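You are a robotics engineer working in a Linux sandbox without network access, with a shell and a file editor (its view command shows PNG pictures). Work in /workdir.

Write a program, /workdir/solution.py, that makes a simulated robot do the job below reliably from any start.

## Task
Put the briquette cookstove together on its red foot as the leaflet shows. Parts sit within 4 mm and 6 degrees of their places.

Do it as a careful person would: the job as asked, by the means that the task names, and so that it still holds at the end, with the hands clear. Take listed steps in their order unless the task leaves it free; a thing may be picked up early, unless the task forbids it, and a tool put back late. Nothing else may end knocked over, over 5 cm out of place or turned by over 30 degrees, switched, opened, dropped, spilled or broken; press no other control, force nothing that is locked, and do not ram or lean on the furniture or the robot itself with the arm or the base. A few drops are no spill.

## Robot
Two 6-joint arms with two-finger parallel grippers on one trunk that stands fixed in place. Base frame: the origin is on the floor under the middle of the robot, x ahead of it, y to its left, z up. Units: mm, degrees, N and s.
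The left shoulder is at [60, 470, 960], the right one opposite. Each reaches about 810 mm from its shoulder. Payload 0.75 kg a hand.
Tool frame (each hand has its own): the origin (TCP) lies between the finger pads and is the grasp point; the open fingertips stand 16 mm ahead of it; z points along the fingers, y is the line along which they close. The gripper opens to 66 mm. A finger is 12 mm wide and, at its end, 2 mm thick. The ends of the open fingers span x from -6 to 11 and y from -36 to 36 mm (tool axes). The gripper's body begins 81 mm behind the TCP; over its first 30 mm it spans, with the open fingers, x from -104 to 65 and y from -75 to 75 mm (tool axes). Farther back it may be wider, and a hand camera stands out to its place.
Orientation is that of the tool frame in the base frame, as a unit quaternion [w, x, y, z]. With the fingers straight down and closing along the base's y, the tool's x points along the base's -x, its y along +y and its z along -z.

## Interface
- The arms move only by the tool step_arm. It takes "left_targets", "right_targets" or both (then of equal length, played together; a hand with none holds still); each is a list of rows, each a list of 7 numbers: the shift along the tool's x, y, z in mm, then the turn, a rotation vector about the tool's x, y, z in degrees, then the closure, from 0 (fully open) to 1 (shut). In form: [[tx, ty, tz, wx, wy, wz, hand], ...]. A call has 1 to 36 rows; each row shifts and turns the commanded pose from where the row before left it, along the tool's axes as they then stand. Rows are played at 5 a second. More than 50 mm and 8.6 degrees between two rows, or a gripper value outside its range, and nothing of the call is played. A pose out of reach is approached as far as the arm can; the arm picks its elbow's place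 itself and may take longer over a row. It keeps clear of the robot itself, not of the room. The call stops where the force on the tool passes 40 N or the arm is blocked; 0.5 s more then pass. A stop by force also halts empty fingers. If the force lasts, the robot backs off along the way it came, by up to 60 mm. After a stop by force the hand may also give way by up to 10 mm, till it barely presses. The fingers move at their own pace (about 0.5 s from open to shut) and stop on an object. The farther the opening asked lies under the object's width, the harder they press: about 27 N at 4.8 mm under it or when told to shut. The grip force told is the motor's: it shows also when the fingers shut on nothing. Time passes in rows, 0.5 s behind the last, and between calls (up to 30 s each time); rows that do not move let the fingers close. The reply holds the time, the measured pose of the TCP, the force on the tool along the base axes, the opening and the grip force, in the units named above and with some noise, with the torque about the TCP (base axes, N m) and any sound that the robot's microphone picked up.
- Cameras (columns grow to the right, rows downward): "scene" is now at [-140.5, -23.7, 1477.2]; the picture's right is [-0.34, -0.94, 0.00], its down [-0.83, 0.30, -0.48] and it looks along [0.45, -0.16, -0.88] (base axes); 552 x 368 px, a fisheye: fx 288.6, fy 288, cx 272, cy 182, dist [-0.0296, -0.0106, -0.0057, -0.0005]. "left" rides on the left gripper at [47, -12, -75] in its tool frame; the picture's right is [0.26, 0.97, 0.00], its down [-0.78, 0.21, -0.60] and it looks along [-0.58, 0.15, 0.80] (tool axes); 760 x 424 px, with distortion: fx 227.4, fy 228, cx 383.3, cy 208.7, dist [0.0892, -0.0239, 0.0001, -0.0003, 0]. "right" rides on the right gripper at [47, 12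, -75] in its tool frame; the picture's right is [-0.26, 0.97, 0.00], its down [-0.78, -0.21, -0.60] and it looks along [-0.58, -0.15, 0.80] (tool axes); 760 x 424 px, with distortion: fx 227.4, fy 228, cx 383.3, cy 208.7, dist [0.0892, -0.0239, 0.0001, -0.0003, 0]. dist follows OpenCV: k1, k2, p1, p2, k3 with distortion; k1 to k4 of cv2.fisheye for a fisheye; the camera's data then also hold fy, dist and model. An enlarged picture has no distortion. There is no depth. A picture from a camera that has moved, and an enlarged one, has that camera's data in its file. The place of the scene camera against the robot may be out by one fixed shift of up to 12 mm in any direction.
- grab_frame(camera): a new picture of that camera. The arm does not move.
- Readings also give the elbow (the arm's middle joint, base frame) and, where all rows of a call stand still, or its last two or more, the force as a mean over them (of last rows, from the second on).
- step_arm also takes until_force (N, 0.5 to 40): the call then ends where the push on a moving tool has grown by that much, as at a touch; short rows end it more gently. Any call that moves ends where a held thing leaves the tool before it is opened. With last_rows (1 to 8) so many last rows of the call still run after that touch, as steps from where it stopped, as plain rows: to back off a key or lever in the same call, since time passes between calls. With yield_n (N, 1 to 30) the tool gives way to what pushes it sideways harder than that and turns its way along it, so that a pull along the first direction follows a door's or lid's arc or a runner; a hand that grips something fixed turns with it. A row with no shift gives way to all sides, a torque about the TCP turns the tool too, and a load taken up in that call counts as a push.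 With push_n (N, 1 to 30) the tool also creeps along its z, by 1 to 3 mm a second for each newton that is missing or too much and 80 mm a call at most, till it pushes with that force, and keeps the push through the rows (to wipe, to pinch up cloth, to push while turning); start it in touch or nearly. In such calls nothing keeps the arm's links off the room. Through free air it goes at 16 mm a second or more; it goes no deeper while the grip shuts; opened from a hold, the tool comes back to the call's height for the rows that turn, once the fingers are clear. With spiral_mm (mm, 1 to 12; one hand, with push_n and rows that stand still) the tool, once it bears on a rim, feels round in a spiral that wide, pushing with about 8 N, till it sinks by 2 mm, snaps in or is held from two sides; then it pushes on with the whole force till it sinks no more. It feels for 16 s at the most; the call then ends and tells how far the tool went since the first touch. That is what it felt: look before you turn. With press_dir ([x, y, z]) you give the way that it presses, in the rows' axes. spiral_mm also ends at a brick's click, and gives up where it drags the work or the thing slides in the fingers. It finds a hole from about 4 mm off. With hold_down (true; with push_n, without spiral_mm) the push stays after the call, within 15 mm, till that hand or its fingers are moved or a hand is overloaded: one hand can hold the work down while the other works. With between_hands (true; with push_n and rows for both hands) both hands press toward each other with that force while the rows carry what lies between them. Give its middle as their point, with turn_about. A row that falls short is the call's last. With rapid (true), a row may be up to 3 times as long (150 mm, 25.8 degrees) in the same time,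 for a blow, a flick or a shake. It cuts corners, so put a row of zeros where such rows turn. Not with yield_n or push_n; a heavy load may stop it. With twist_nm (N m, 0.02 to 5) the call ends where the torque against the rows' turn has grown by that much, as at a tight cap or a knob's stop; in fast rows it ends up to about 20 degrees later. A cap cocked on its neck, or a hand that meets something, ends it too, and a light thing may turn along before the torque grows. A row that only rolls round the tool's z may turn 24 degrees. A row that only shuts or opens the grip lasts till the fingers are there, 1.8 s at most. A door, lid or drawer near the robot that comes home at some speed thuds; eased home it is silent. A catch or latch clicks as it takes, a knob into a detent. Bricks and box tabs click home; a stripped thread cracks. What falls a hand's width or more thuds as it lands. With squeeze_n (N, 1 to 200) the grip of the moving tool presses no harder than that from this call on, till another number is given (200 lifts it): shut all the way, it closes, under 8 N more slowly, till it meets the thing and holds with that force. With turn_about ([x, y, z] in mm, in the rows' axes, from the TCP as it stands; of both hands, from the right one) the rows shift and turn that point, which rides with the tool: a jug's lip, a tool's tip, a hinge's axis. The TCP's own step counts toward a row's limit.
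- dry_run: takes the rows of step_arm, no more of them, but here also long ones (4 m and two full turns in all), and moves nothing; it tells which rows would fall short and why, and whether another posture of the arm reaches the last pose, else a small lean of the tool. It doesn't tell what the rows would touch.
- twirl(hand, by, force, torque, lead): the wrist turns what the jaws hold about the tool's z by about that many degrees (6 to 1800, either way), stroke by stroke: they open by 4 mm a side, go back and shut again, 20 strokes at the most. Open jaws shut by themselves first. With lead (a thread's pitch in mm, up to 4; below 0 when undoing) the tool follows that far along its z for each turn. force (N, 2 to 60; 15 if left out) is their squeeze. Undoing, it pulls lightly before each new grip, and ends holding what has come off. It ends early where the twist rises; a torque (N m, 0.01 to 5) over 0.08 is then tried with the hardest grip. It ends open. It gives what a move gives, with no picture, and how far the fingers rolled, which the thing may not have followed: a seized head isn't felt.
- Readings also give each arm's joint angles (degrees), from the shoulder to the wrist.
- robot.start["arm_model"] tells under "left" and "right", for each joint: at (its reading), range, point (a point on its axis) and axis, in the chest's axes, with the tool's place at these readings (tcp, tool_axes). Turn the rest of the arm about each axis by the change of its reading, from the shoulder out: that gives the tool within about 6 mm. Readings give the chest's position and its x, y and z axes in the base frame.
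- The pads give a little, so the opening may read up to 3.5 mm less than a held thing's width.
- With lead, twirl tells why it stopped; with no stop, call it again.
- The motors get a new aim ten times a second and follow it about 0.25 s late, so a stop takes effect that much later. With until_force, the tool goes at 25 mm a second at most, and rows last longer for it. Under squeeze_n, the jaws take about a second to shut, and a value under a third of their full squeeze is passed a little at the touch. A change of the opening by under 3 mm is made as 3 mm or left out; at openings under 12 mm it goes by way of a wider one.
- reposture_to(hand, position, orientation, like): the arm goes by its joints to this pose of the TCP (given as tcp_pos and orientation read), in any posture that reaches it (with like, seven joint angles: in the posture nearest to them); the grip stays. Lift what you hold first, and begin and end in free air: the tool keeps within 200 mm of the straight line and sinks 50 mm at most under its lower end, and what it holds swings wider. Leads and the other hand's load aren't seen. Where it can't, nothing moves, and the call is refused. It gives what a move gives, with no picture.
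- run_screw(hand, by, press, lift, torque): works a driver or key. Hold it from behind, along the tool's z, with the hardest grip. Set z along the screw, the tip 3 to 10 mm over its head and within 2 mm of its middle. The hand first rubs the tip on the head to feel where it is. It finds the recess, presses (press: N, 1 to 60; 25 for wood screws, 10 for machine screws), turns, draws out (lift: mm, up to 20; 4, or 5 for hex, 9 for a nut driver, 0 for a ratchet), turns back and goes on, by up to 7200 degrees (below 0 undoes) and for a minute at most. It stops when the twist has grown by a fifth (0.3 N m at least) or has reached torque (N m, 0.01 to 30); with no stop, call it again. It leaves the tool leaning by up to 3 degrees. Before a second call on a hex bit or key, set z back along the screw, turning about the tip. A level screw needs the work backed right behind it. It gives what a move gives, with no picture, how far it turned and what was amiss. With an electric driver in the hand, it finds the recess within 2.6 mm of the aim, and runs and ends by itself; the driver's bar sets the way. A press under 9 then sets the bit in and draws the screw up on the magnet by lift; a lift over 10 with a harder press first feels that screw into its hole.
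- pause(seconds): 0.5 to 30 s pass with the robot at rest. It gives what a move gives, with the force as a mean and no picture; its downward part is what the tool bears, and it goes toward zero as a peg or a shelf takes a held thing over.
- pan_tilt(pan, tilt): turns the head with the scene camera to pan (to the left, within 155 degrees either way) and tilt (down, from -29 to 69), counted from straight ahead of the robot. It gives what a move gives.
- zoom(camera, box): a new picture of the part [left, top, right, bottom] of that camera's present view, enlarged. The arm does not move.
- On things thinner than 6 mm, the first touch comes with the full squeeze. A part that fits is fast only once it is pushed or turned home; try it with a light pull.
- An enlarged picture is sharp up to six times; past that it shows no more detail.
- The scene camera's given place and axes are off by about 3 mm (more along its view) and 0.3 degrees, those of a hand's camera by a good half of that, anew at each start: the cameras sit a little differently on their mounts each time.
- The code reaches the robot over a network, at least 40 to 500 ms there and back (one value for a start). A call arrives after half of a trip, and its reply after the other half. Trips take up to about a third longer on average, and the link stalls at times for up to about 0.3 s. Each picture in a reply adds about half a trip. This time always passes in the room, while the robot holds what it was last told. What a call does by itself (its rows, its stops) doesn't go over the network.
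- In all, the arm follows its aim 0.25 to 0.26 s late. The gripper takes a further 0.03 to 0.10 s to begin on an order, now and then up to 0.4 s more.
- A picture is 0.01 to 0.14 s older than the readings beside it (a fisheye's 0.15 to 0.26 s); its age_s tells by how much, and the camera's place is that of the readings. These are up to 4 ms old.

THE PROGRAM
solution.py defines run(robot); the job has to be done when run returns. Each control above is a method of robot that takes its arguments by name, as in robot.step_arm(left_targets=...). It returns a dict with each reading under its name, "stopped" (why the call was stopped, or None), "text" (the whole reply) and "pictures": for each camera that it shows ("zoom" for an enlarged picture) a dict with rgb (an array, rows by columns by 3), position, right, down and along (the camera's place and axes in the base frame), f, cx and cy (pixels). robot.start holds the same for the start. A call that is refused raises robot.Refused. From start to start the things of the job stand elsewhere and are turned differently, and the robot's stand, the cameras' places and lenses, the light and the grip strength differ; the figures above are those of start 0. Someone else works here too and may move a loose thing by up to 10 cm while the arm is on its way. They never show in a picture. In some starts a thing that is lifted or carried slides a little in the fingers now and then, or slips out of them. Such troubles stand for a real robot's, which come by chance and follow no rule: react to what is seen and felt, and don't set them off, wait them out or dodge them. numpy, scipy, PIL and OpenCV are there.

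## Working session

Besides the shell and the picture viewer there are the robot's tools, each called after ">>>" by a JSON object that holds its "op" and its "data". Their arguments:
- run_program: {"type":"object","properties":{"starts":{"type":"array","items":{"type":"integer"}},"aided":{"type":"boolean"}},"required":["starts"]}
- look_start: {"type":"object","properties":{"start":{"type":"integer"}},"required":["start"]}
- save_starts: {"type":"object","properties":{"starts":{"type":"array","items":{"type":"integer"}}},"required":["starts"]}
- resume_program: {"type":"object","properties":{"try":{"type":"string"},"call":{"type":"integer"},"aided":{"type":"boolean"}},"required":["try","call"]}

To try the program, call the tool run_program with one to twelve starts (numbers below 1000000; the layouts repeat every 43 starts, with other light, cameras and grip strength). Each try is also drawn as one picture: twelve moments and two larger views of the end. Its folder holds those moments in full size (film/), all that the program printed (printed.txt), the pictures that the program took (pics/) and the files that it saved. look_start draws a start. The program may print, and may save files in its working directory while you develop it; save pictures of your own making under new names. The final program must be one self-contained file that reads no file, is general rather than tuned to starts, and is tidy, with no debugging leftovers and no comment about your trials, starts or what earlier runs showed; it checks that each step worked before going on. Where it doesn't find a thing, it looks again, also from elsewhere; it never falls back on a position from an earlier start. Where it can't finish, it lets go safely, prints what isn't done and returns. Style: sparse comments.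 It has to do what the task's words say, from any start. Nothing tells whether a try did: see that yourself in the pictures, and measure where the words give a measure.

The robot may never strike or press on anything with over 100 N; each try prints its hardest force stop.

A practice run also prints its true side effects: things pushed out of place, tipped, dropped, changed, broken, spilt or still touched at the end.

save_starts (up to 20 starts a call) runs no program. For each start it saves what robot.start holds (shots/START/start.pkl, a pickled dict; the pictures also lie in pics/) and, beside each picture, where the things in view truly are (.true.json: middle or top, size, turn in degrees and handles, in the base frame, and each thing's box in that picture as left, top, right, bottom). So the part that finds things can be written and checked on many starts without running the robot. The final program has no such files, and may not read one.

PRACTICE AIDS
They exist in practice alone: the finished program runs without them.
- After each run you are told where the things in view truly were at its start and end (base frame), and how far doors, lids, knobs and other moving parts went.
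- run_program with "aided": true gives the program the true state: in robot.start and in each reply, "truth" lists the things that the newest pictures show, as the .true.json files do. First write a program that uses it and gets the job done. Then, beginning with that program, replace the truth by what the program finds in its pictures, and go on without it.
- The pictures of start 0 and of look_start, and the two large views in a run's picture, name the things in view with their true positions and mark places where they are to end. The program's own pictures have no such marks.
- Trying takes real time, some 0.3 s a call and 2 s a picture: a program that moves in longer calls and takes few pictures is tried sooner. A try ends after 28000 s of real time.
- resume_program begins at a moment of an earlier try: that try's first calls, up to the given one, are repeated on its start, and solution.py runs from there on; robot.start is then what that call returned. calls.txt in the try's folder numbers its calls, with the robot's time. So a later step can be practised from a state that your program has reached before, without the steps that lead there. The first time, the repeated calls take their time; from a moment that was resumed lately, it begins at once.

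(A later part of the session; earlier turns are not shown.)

```bash
cd /workdir && cat dev/geo.py dev/e5.py dev/dims2.py; ls runs runs/008_start4 runs/008_start4/pics | head -80; ls start0/pics pics
```

```text
exec(open('/workdir/dev/vz.py').read())
shapes=make_shapes()
def load(run):
    truth,out=pickle.load(open(f'/workdir/runs/{run}/log.pkl','rb'))
    B=truth_nodes(start_truth(run.split('start')[1]),shapes); bodies=list(B.values())
    sc=Node('scene',camera_pose(out[0]['pic']))
    sv=[View(o['pic'],sc) for o in out if o['cam']=='scene' and o['tag'] not in('full','wide')]
    f=Fit(sv,bodies,bodies,{sc:(10,10,10,.4,.4,.4)})
    f.search(); f.refine((6,4,2.5))
    free={sc:(10,10,10,.4,.4,.4)}
    for b in bodies: free[b]=(.4,.4,0,0,0,.4) if not b.parent else (.5,.5,0,1.5,1.5,2)
    f=Fit(sv,bodies,bodies,free).refine((2.5,1.5,1))
    print('scene',(inv(camera_pose(out[0]['pic']))@sc.T)[:3,3],{b.name:round(float(f.support(b)[0]),2) for b in bodies})
    res=[]
    for o in out:
        if o['cam']=='scene' or o['tag']=='hand': continue
        h=o['cam']; r=o['r']; M=pose(qmat(r[h+'_orientation']),r[h+'_tcp_pos'])
        hand=Node('hand',M); cam=Node('cam',inv(M)@camera_pose(o['pic']),hand)
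        fing=[Node('f',flat(0,s*r[h+'_opening']/2,0),hand,make_finger(s),2.0) for s in (1,-1)]
        v=View(o['pic'],cam); z=View(o['zoom'],cam)
        g=Fit([v],bodies,bodies+fing,{hand:(7,7,7,3.5,3.5,3.5)})
        sco=g.search(); g.refine((6,4,2.5)); g.views=[v,z]; g.refine((2.5,1.5,1))
        E=inv(M)@hand.T
        res.append(dict(o=o,hand=hand,views=[v,z],fit=g,M=M,fing=fing))
        if __name__=='__main__': print(h,'%-14s'%o['tag'],'%.2f %.2f'%(sco,g.support()[0]),hand.T[:3,3]-M[:3,3],np.degrees(turn_of(E[:3,:3])),np.array(r[h+'_joint angles']).round())
    return B,sv,f,res
if __name__=='__main__':
    t0=time.time(); B,sv,f,res=load(sys.argv[1]); print(time.time()-t0)
    sheet([draw(v,f.traces)[100:450,100:450] for v in sv],4,'/workdir/pics/a.png')
    sheet([draw(r['views'][0],r['fit'].traces) for r in res[::4][:6]],2,'/workdir/pics/b.png')
def run(robot):
    A=Arms(robot); out=[]
    robot.pan_tilt(pan=0,tilt=48)
    park={h:ik(h,tool((300,s*640,1020),s*35,0)) for h,s in (('left',1),('right',-1))}
    for h in SH: goq(A,h,park[h])
    r=robot.grab_frame(camera='scene'); full=r['pictures']['scene']; truth=r['truth']
    if isinstance(truth,dict): truth=truth['things']
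    def zoom(cam,pic,p,w):
        c=project(pic,np.array(p,float))[0]; H,W=pic['rgb'].shape[:2]; v=w if cam=='scene' else w*H/W
        x=np.clip(c[0],w,W-w-1); y=np.clip(c[1],v,H-v-1)
        return robot.zoom(camera=cam,box=[int(x-w),int(y-v),int(x+w),int(y+v)])['pictures']['zoom']
    out.append(dict(cam='scene',tag='full',pic=full,r=A.r))
    for y in (330,0,-330): out.append(dict(cam='scene',tag='wide',pic=zoom('scene',full,(500,y,760),92),r=A.r))
    things=[t for t in truth if t['name'] not in('pillar','pot rest','leaflet')]
    for t in things: out.append(dict(cam='scene',tag=t['name'],pic=zoom('scene',full,t['centre'],40),r=A.r))
    for h in SH:
        for t in things:
            p=np.array(t['centre'],float); d=np.hypot(*(p-SH[h])[:2])
            if d>760 or (h=='left')!=(p[1]>0) and t['name']!='stove foot': continue
            for daz,t0 in ((0,0),(-45,25),(45,25)):
                for tilt in range(t0,50,5):
                    T=tool(p,azim(h,p)+daz,tilt); back=(max(865,t['foot_top_z'][1]+55)-p[2])/np.cos(np.radians(tilt))
                    T[:3,3]-=T[:3,2]*back*.5-T[:3,0]*30; T[2,3]=max(865,t['foot_top_z'][1]+55); q=ik(h,T)
                    if q is not None and q[2]>35 and q[4]>18: break
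                else: continue
                q0=ik(h,A.cmd[h]); mid=fk(h,(q+q0)/2); mid[2,3]=max(mid[2,3],920); qm=ik(h,mid)
                goq(A,h,[qm if qm is not None else (q+q0)/2,q],2,False)
                pic=robot.grab_frame(camera=h)['pictures'][h]
                out.append(dict(cam=h,tag=t['name'],pic=pic,zoom=zoom(h,pic,p,140),r=A.r,qc=q))
        T=A.cmd[h].copy(); T[2,3]+=60
        goq(A,h,[q for q in (ik(h,T),park[h]) if q is not None])
    goq(A,'left',ik('left',tool((330,170,1060),-90,25)))
    for az in (0,45,90,180-45):
        goq(A,'right',ik('right',tool((330,-30,1040),az,0)),2)
        pic=robot.grab_frame(camera='left')['pictures']['left']
        out.append(dict(cam='left',tag='hand',pic=pic,zoom=zoom('left',pic,(330,-30,1090),150),r=A.r))
    for o in out: o['r']={k:v for k,v in o['r'].items() if k!='pictures'}
    pickle.dump((truth,out),open('log.pkl','wb'))
import sys; sys.argv=['x']
__name__='dims'
exec(open('/workdir/dev/geo.py').read())
D=dict(sr=60,so=11,si=6.6,sc=8,sz=31,pz=14,ro=34,ri=30.3,rz=17,pb=13.5,
 go=46.3,gi=38.2,gic=40,giz=16.3,goz=16.3,gf=5.5,gfl=5,eo=11.5,ei=5,ez=5.5,gh=27,gr=52,
 f0=8.5,f1=13.5,co=22,ci=18,bl=27.4,bw=12,bz=27,br=40,sl=22.8,sw=7,sz2=26,spig=45,
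 ci2=26.3,li=29,ji=47,tw=11,t1=18,t2=31,top=39.5,hw=17.4,hl=32,pr=6,pp=4,ps=52,hole=7)
def mk(d):
    g=type('o',(),d)
    foot = Shape(RED).tube(80, 0, 0, g.pz,rings=[(80,0),(80,g.pb)]).tube(g.ro, g.ri, g.pz, g.rz, material=BLACK, rings=[(g.ro, g.pz), (g.ro, g.rz), (g.ri, g.rz-.7), (g.ri, g.pz)], wall=False)
    grate = Shape(BLACK).tube(g.gr, g.gh, 0, g.gf, wall=False, rings=[(g.gr, 0), (g.gr, g.gf)]).tube(g.go, g.gi, g.gf, g.goz, rings=[(g.go, g.gf), (g.go, g.goz), (g.gi, g.giz), (g.gi, g.gfl)]).tube(g.go-1.5,g.gi+1.5,g.goz,18,rings=[],wall=False)
    grate.tube(30, 0, 0, 4, rings=[], wall=False)
    ring = Shape(BLACK).tube(g.spig, 40, 0, g.f0, rings=[(g.spig, 0)], wall=False).tube(56, g.ci, g.f0, g.f1, rings=[(56, g.f0), (56, g.f1)]).tube(g.co, g.ci, g.f1, 31)
    for a in THIRDS:
        at = polar(g.sr, a)
        foot.tube(g.so, g.si, g.pz, 32, at, BLACK,rings=[(g.so,g.pz),(g.so,32),(g.si,g.sz)])
        grate.tube(g.eo, g.ei, 0, g.ez, at)
        T = pose(rot_z(a), polar(g.br, a))
        ring.box((g.bl, g.bw), g.f1, g.bz, T).slot((g.sl, g.sw), g.sz2, T)
    rest = Shape(STEEL)
    outline = np.array([(g.tw, 0), (g.tw, g.t1), (21, g.t2), (21, g.top), (-21, g.top), (-21, g.t2), (-g.tw, g.t1), (-g.tw, 0)], float)
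    faces = [np.c_[outline[:, 0], np.full(8, y), outline[:, 1]] for y in (-3, 3)]
    rest.loop(faces[0]).loop(faces[1]).lines.extend(zip(*faces))
    rest.block(np.vstack([f[1:7] for f in faces])).block(np.vstack([f[[0, 1, 6, 7]] for f in faces]))
    block = Shape(WOOD).box((55, 150), 0, 26)
    holder = Shape(WOOD).box((55, 150), 0, 10)
    for k in (-1, 0, 1):
        block.rings.append((0, k * RACK_PITCH, g.hole, 26))
        holder.box((g.hl, g.hw), 10, 22, flat(0, k * RACK_PITCH, 0))
    return dict(foot=foot, grate=grate, ring=ring, rest=rest, block=block, holder=holder,
        cup=Shape(STEEL).tube(29, g.ci2, 0, 22).tube(27, 0, 0, 3, rings=[], wall=False),
        pillar=Shape(BRASS).tube(g.pr, 0, 0, g.ps).tube(g.pp, 0, g.ps, 62, rings=[]),
        liner=Shape(CLAY).tube(37, g.li, 0, 72), jacket=Shape(STEEL).tube(50, g.ji, 0, 100))
def onto(sh,t):
    P=t.P.copy()
    for e in np.unique(t.edge):
        m=t.edge==e
        if e<len(sh.rings): x,y,r,z=sh.rings[e]; P[m]=unit((P[m]-[x,y,0])*[1,1,0])*r+[x,y,z]
        elif e<len(sh.rings)+len(sh.lines): a,b=sh.lines[e-len(sh.rings)]; d=unit(b-a); P[m]=a+np.outer((P[m]-a)@d,d)
        else: x,y,r,*_=sh.walls[(e-len(sh.rings)-len(sh.lines))//2]; P[m,:2]=unit(P[m,:2]-[x,y])*r+[x,y]
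    return P
shapes=mk(D); RUNS=[]
for run in ('008_start4','008_start8','008_start12'):
    B,sv,f,res=load(run); good=[r for r in res if r['fit'].support()[0]>.7]; bodies=list(B.values())
    free={n:(1,1,0,0,0,1) if not n.parent else (.5,.5,0,1.5,1.5,2) for n in bodies}; free[sv[0].camera]=(10,10,10,1,1,1)
    for r in good: free[r['hand']]=(10,10,10,4,4,4)
    RUNS.append((run,bodies,f,good,Fit([],bodies,bodies,free)))
K=list(D)
for it in range(5):
    var=[mk({**D,k:D[k]+.1}) for k in K]; S=np.eye(len(K))*.5; b=np.zeros(len(K)); back=[]
    for run,bodies,f,good,G in RUNS:
        for n in bodies: n.shape=shapes[n.name]
        tr=traces_of(f.views,bodies,bodies,400)+[t for r in good for t in traces_of(r['views'],bodies,bodies+r['fing'],400)]
        n=len(G.spread); H=np.zeros((n+len(K),)*2); g=np.zeros(n+len(K))
        for t in tr:
            t.match(max(2,(1.5 if it<2 else .9)*t.scale)); T=inv(t.view.camera.world())@t.body.world()
            Jd=np.stack([((t.view.pixels(apply(T,onto(v[t.body.name],t)))-t.uv)*t.n).sum(1)*10 for v in var],1)
            J=np.c_[np.einsum('nik,ni->nk',G.jacobian(t),t.n),Jd]; w=t.strength/(1+(t.offset/max(1,(1 if it<2 else .5)*t.scale))**2)**2/(1+(.3*t.scale)**2)/4
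            H+=J.T@(J*w[:,None]); g+=J.T@(w*t.offset)
        A=np.linalg.inv(H[:n,:n]+np.eye(n)); C=H[:n,n:]; S+=H[n:,n:]-C.T@A@C; b+=g[n:]-C.T@A@g[:n]; back.append((G,A,C,g[:n]))
    x=np.linalg.solve(S,b)
    for G,A,C,g in back: G.move(A@(g-C@x))
    D={k:D[k]+v for k,v in zip(K,x)}; shapes=mk(D)
print({k:round(float(v),1) for k,v in D.items()})
ALL=[]
for run,bodies,f,good,G in RUNS:
    for n in bodies: n.shape=shapes[n.name]
    f.refine((1,)); print({b.name:round(float(f.support(b)[0]),2) for b in bodies})
    for r in good: r['fit'].refine((1,))
    ALL+=[(run,r['o']['cam'],np.array(r['o']['r'][r['o']['cam']+'_joint angles']),r['M'],r['hand'].T,r['fit'].cov,r['o']['qc']) for r in good]
pickle.dump(ALL,open('/workdir/dev/handposes.pkl','wb'))
runs:
003_start4
004_start4
005_start4
006_start4
007_start10
008_start12
008_start4
008_start8

runs/008_start4:
calls.txt
film
film.png
log.pkl
pics
printed.txt
solution.py

runs/008_start4/pics:
000_left.json
000_left.png
000_right.json
000_right.png
000_scene.json
000_scene.png
005_scene.json
005_scene.png
006_zoom.json
006_zoom.png
007_zoom.json
007_zoom.png
008_zoom.json
008_zoom.png
009_zoom.json
009_zoom.png
010_zoom.json
010_zoom.png
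011_zoom.json
011_zoom.png
012_zoom.json
012_zoom.png
013_zoom.json
013_zoom.png
014_zoom.json
014_zoom.png
015_zoom.json
015_zoom.png
018_left.json
018_left.png
019_zoom.json
019_zoom.png
021_left.json
021_left.png
022_zoom.json
022_zoom.png
025_left.json
025_left.png
026_zoom.json
026_zoom.png
030_right.json
030_right.png
031_zoom.json
031_zoom.png
034_right.json
034_right.png
035_zoom.json
035_zoom.png
038_right.json
038_right.png
039_zoom.json
039_zoom.png
041_right.json
041_right.png
042_zoom.json
042_zoom.png
045_right.json
045_right.png
046_zoom.json
046_zoom.png
pics:
a.png
b.png
c.png
leaf.png
parts.png
sheet0.png

start0/pics:
000_left.json
000_left.png
000_right.json
000_right.png
000_scene.json
000_scene.png
```

View /workdir/start0/pics/000_scene.png

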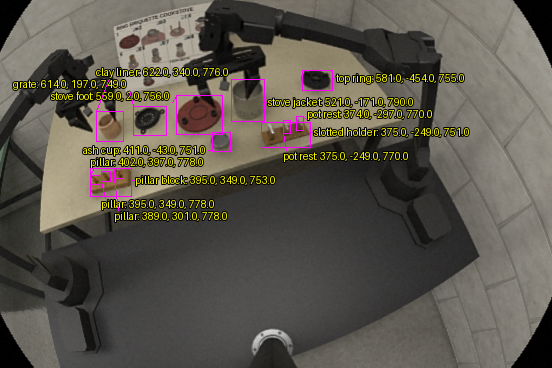

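View /workdir/pics/leaf.png

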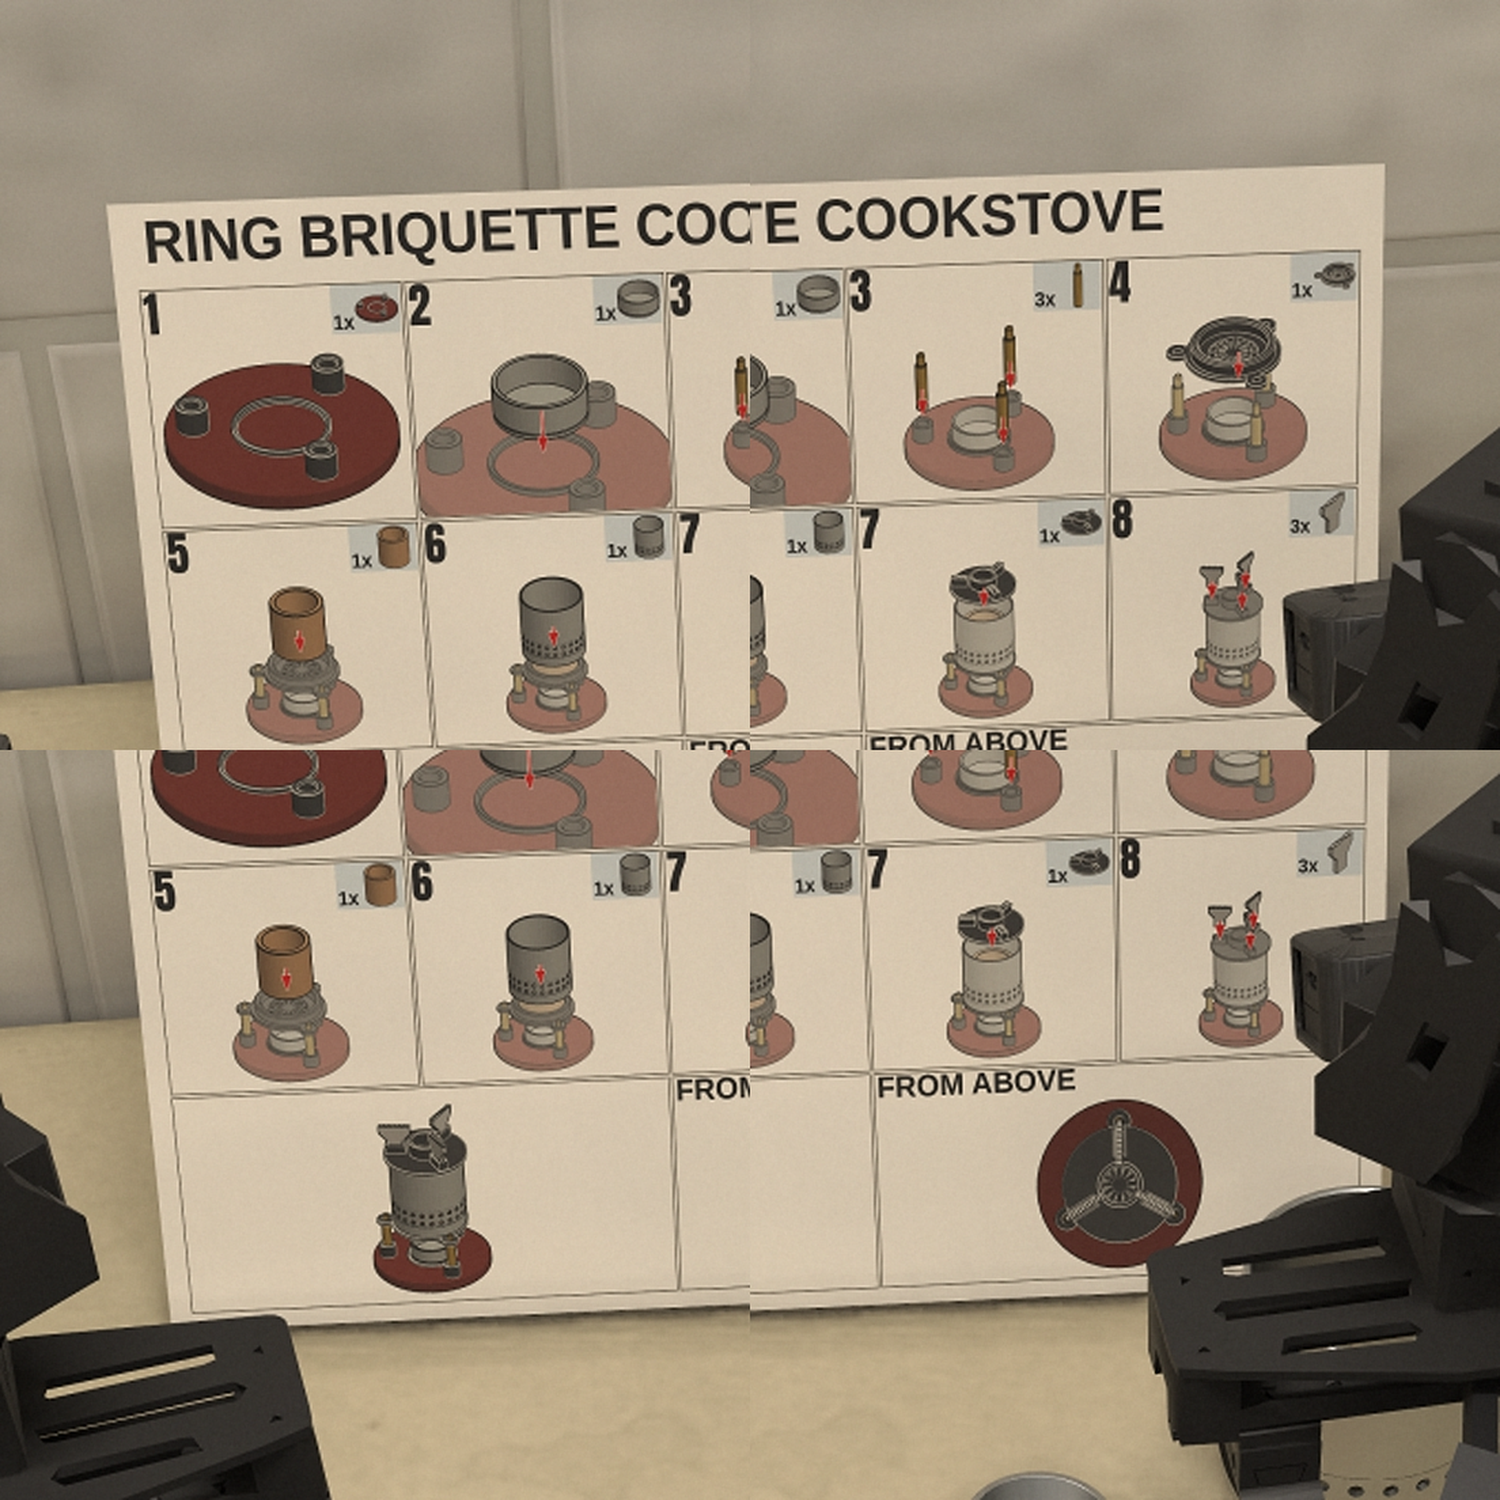

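View /workdir/pics/parts.png

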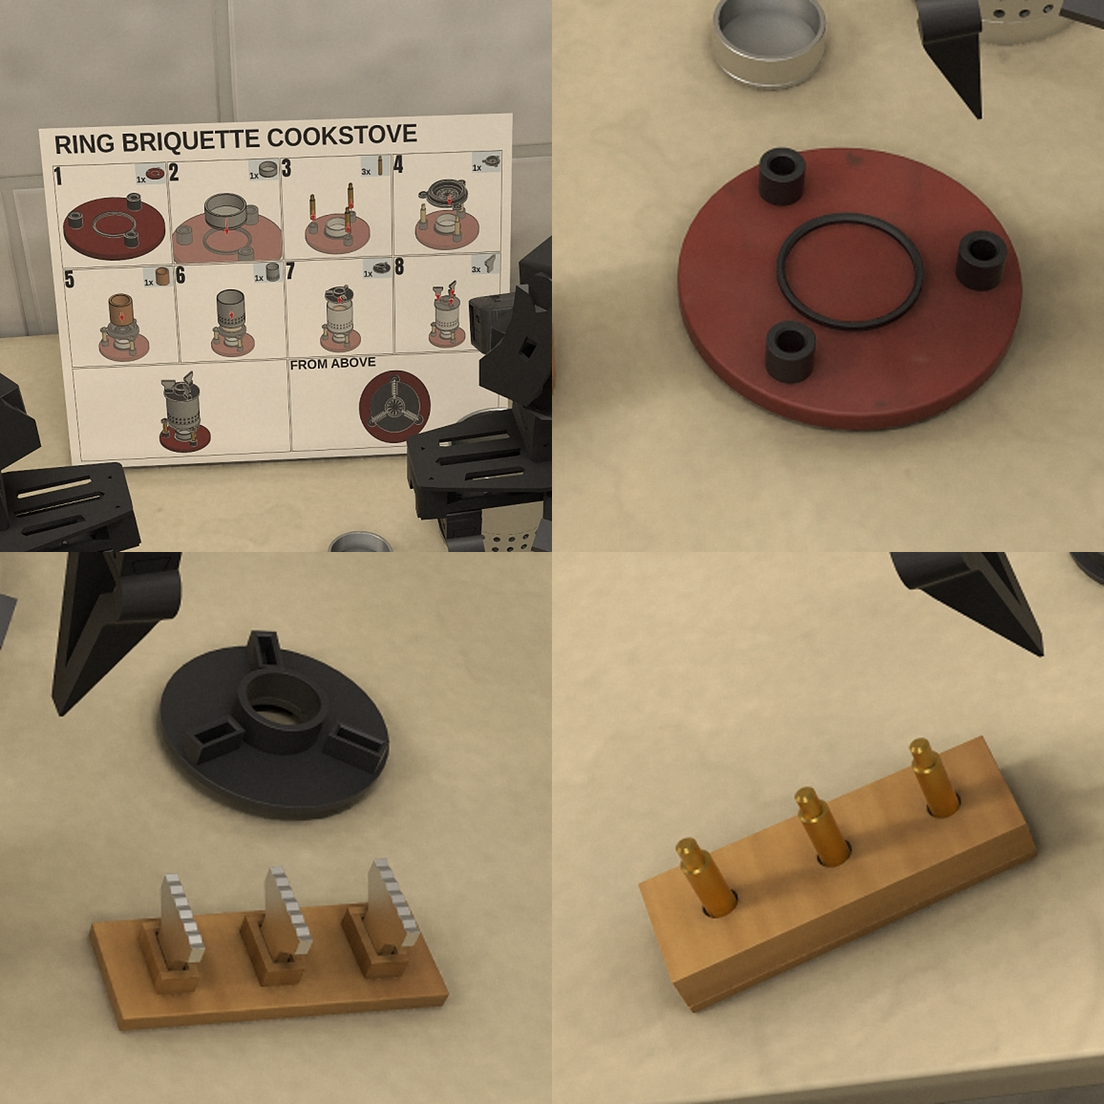

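```bash
cd /workdir && python dev/dims2.py; cat shots/0/pics/000_scene.true.json | head -60
```

```text
scene [11.11 -4.4  -3.92] {'foot': 0.88, 'cup': 0.92, 'grate': 0.99, 'liner': 0.94, 'jacket': 0.9, 'ring': 0.84, 'block': 1.0, 'holder': 1.0, 'pillar': 0.0, 'rest': 0.96}
scene [-6.77  2.64  4.17] {'foot': 0.84, 'cup': 0.89, 'grate': 1.0, 'liner': 0.88, 'jacket': 0.88, 'ring': 0.82, 'block': 1.0, 'holder': 1.0, 'pillar': 0.95, 'rest': 0.96}
scene [-5.89 -9.4   2.97] {'foot': 0.82, 'cup': 0.9, 'grate': 0.98, 'liner': 0.89, 'jacket': 0.91, 'ring': 0.63, 'holder': 1.0, 'block': 1.0, 'pillar': 0.0, 'rest': 0.95}
{'sr': 60.3, 'so': 10.9, 'si': 6.0, 'sc': 10.5, 'sz': 31.3, 'pz': 15.4, 'ro': 34.1, 'ri': 30.3, 'rz': 17.4, 'pb': 13.3, 'go': 46.4, 'gi': 38.1, 'gic': 42.5, 'giz': 15.3, 'goz': 15.7, 'gf': 5.0, 'gfl': 4.9, 'eo': 11.4, 'ei': 4.7, 'ez': 4.4, 'gh': 29.5, 'gr': 52.0, 'f0': 8.5, 'f1': 13.1, 'co': 22.0, 'ci': 18.0, 'bl': 26.6, 'bw': 12.4, 'bz': 26.0, 'br': 40.1, 'sl': 22.5, 'sw': 6.4, 'sz2': 25.3, 'spig': 45.6, 'ci2': 26.2, 'li': 28.9, 'ji': 47.0, 'tw': 10.1, 't1': 18.5, 't2': 30.3, 'top': 39.7, 'hw': 17.5, 'hl': 32.1, 'pr': 5.6, 'pp': 3.6, 'ps': 50.7, 'hole': 7.0}
{'foot': 0.89, 'cup': 0.91, 'grate': 1.0, 'liner': 0.95, 'jacket': 0.91, 'ring': 0.84, 'block': 1.0, 'holder': 1.0, 'pillar': 0.0, 'rest': 0.97}
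{'foot': 0.89, 'cup': 0.89, 'grate': 1.0, 'liner': 0.9, 'jacket': 0.88, 'ring': 0.83, 'block': 1.0, 'holder': 0.98, 'pillar': 0.97, 'rest': 0.93}
{'foot': 0.79, 'cup': 0.9, 'grate': 1.0, 'liner': 0.89, 'jacket': 0.91, 'ring': 0.64, 'holder': 1.0, 'block': 1.0, 'pillar': 0.0, 'rest': 0.98}
{"time_s": 0.0, "things": [{"name": "stove foot", "centre": [559.0, 2.0, 756.0], "size": [160.0, 160.0, 32.0], "yaw": -93.0, "tilt": 0, "foot_top_z": [740.0, 772.0], "box": [176, 95, 222, 134]}, {"name": "ash cup", "centre": [411.0, -43.0, 751.0], "size": [58.0, 58.0, 22.0], "yaw": -24.0, "tilt": 0, "foot_top_z": [740.0, 762.0], "box": [212, 132, 230, 151]}, {"name": "pillar", "centre": [402.0, 397.0, 778.0], "size": [12.0, 12.0, 64.0], "yaw": -97.0, "tilt": 0, "foot_top_z": [746.0, 810.0], "box": [90, 175, 99, 184]}, {"name": "pillar", "centre": [395.0, 349.0, 778.0], "size": [12.0, 12.0, 64.0], "yaw": -97.0, "tilt": 0, "foot_top_z": [746.0, 810.0], "box": [101, 171, 110, 181]}, {"name": "pillar", "centre": [389.0, 301.0, 778.0], "size": [12.0, 12.0, 64.0], "yaw": -97.0, "tilt": 0, "foot_top_z": [746.0, 810.0], "box": [114, 168, 123, 178]}, {"name": "grate", "centre": [614.0, 197.0, 749.0], "size": [127.0, 124.0, 18.0], "yaw": 70.0, "tilt": 0, "foot_top_z": [740.0, 758.0], "box": [133, 106, 166, 135]}, {"name": "clay liner", "centre": [622.0, 340.0, 776.0], "size": [74.0, 74.0, 72.0], "yaw": -174.0, "tilt": 0, "foot_top_z": [740.0, 812.0], "box": [96, 111, 123, 141]}, {"name": "stove jacket", "centre": [521.0, -171.0, 790.0], "size": [100.0, 100.0, 100.0], "yaw": -87.0, "tilt": 0, "foot_top_z": [740.0, 840.0], "box": [231, 79, 264, 121]}, {"name": "top ring", "centre": [581.0, -454.0, 755.0], "size": [112.0, 112.0, 31.0], "yaw": -176.0, "tilt": 0, "foot_top_z": [740.0, 771.0], "box": [302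, 70, 332, 90]}, {"name": "pot rest", "centre": [375.0, -201.0, 770.0], "size": [6.0, 42.0, 40.0], "yaw": -90.0, "tilt": 0, "foot_top_z": [750.0, 790.0]}, {"name": "pot rest", "centre": [375.0, -249.0, 770.0], "size": [6.0, 42.0, 40.0], "yaw": -90.0, "tilt": 0, "foot_top_z": [750.0, 790.0], "box": [283, 120, 290, 133]}, {"name": "pot rest", "centre": [374.0, -297.0, 770.0], "size": [6.0, 42.0, 40.0], "yaw": -90.0, "tilt": 0, "foot_top_z": [750.0, 790.0], "box": [296, 116, 303, 130]}, {"name": "pillar block", "centre": [395.0, 349.0, 753.0], "size": [150.0, 55.0, 26.0], "yaw": -97.0, "tilt": 0, "foot_top_z": [740.0, 766.0], "box": [90, 168, 131, 196]}, {"name": "slotted holder", "centre": [375.0, -249.0, 751.0], "size": [150.0, 55.0, 22.0], "yaw": -90.0, "tilt": 0, "foot_top_z": [740.0, 762.0], "box": [261, 122, 310, 147]}]}
```

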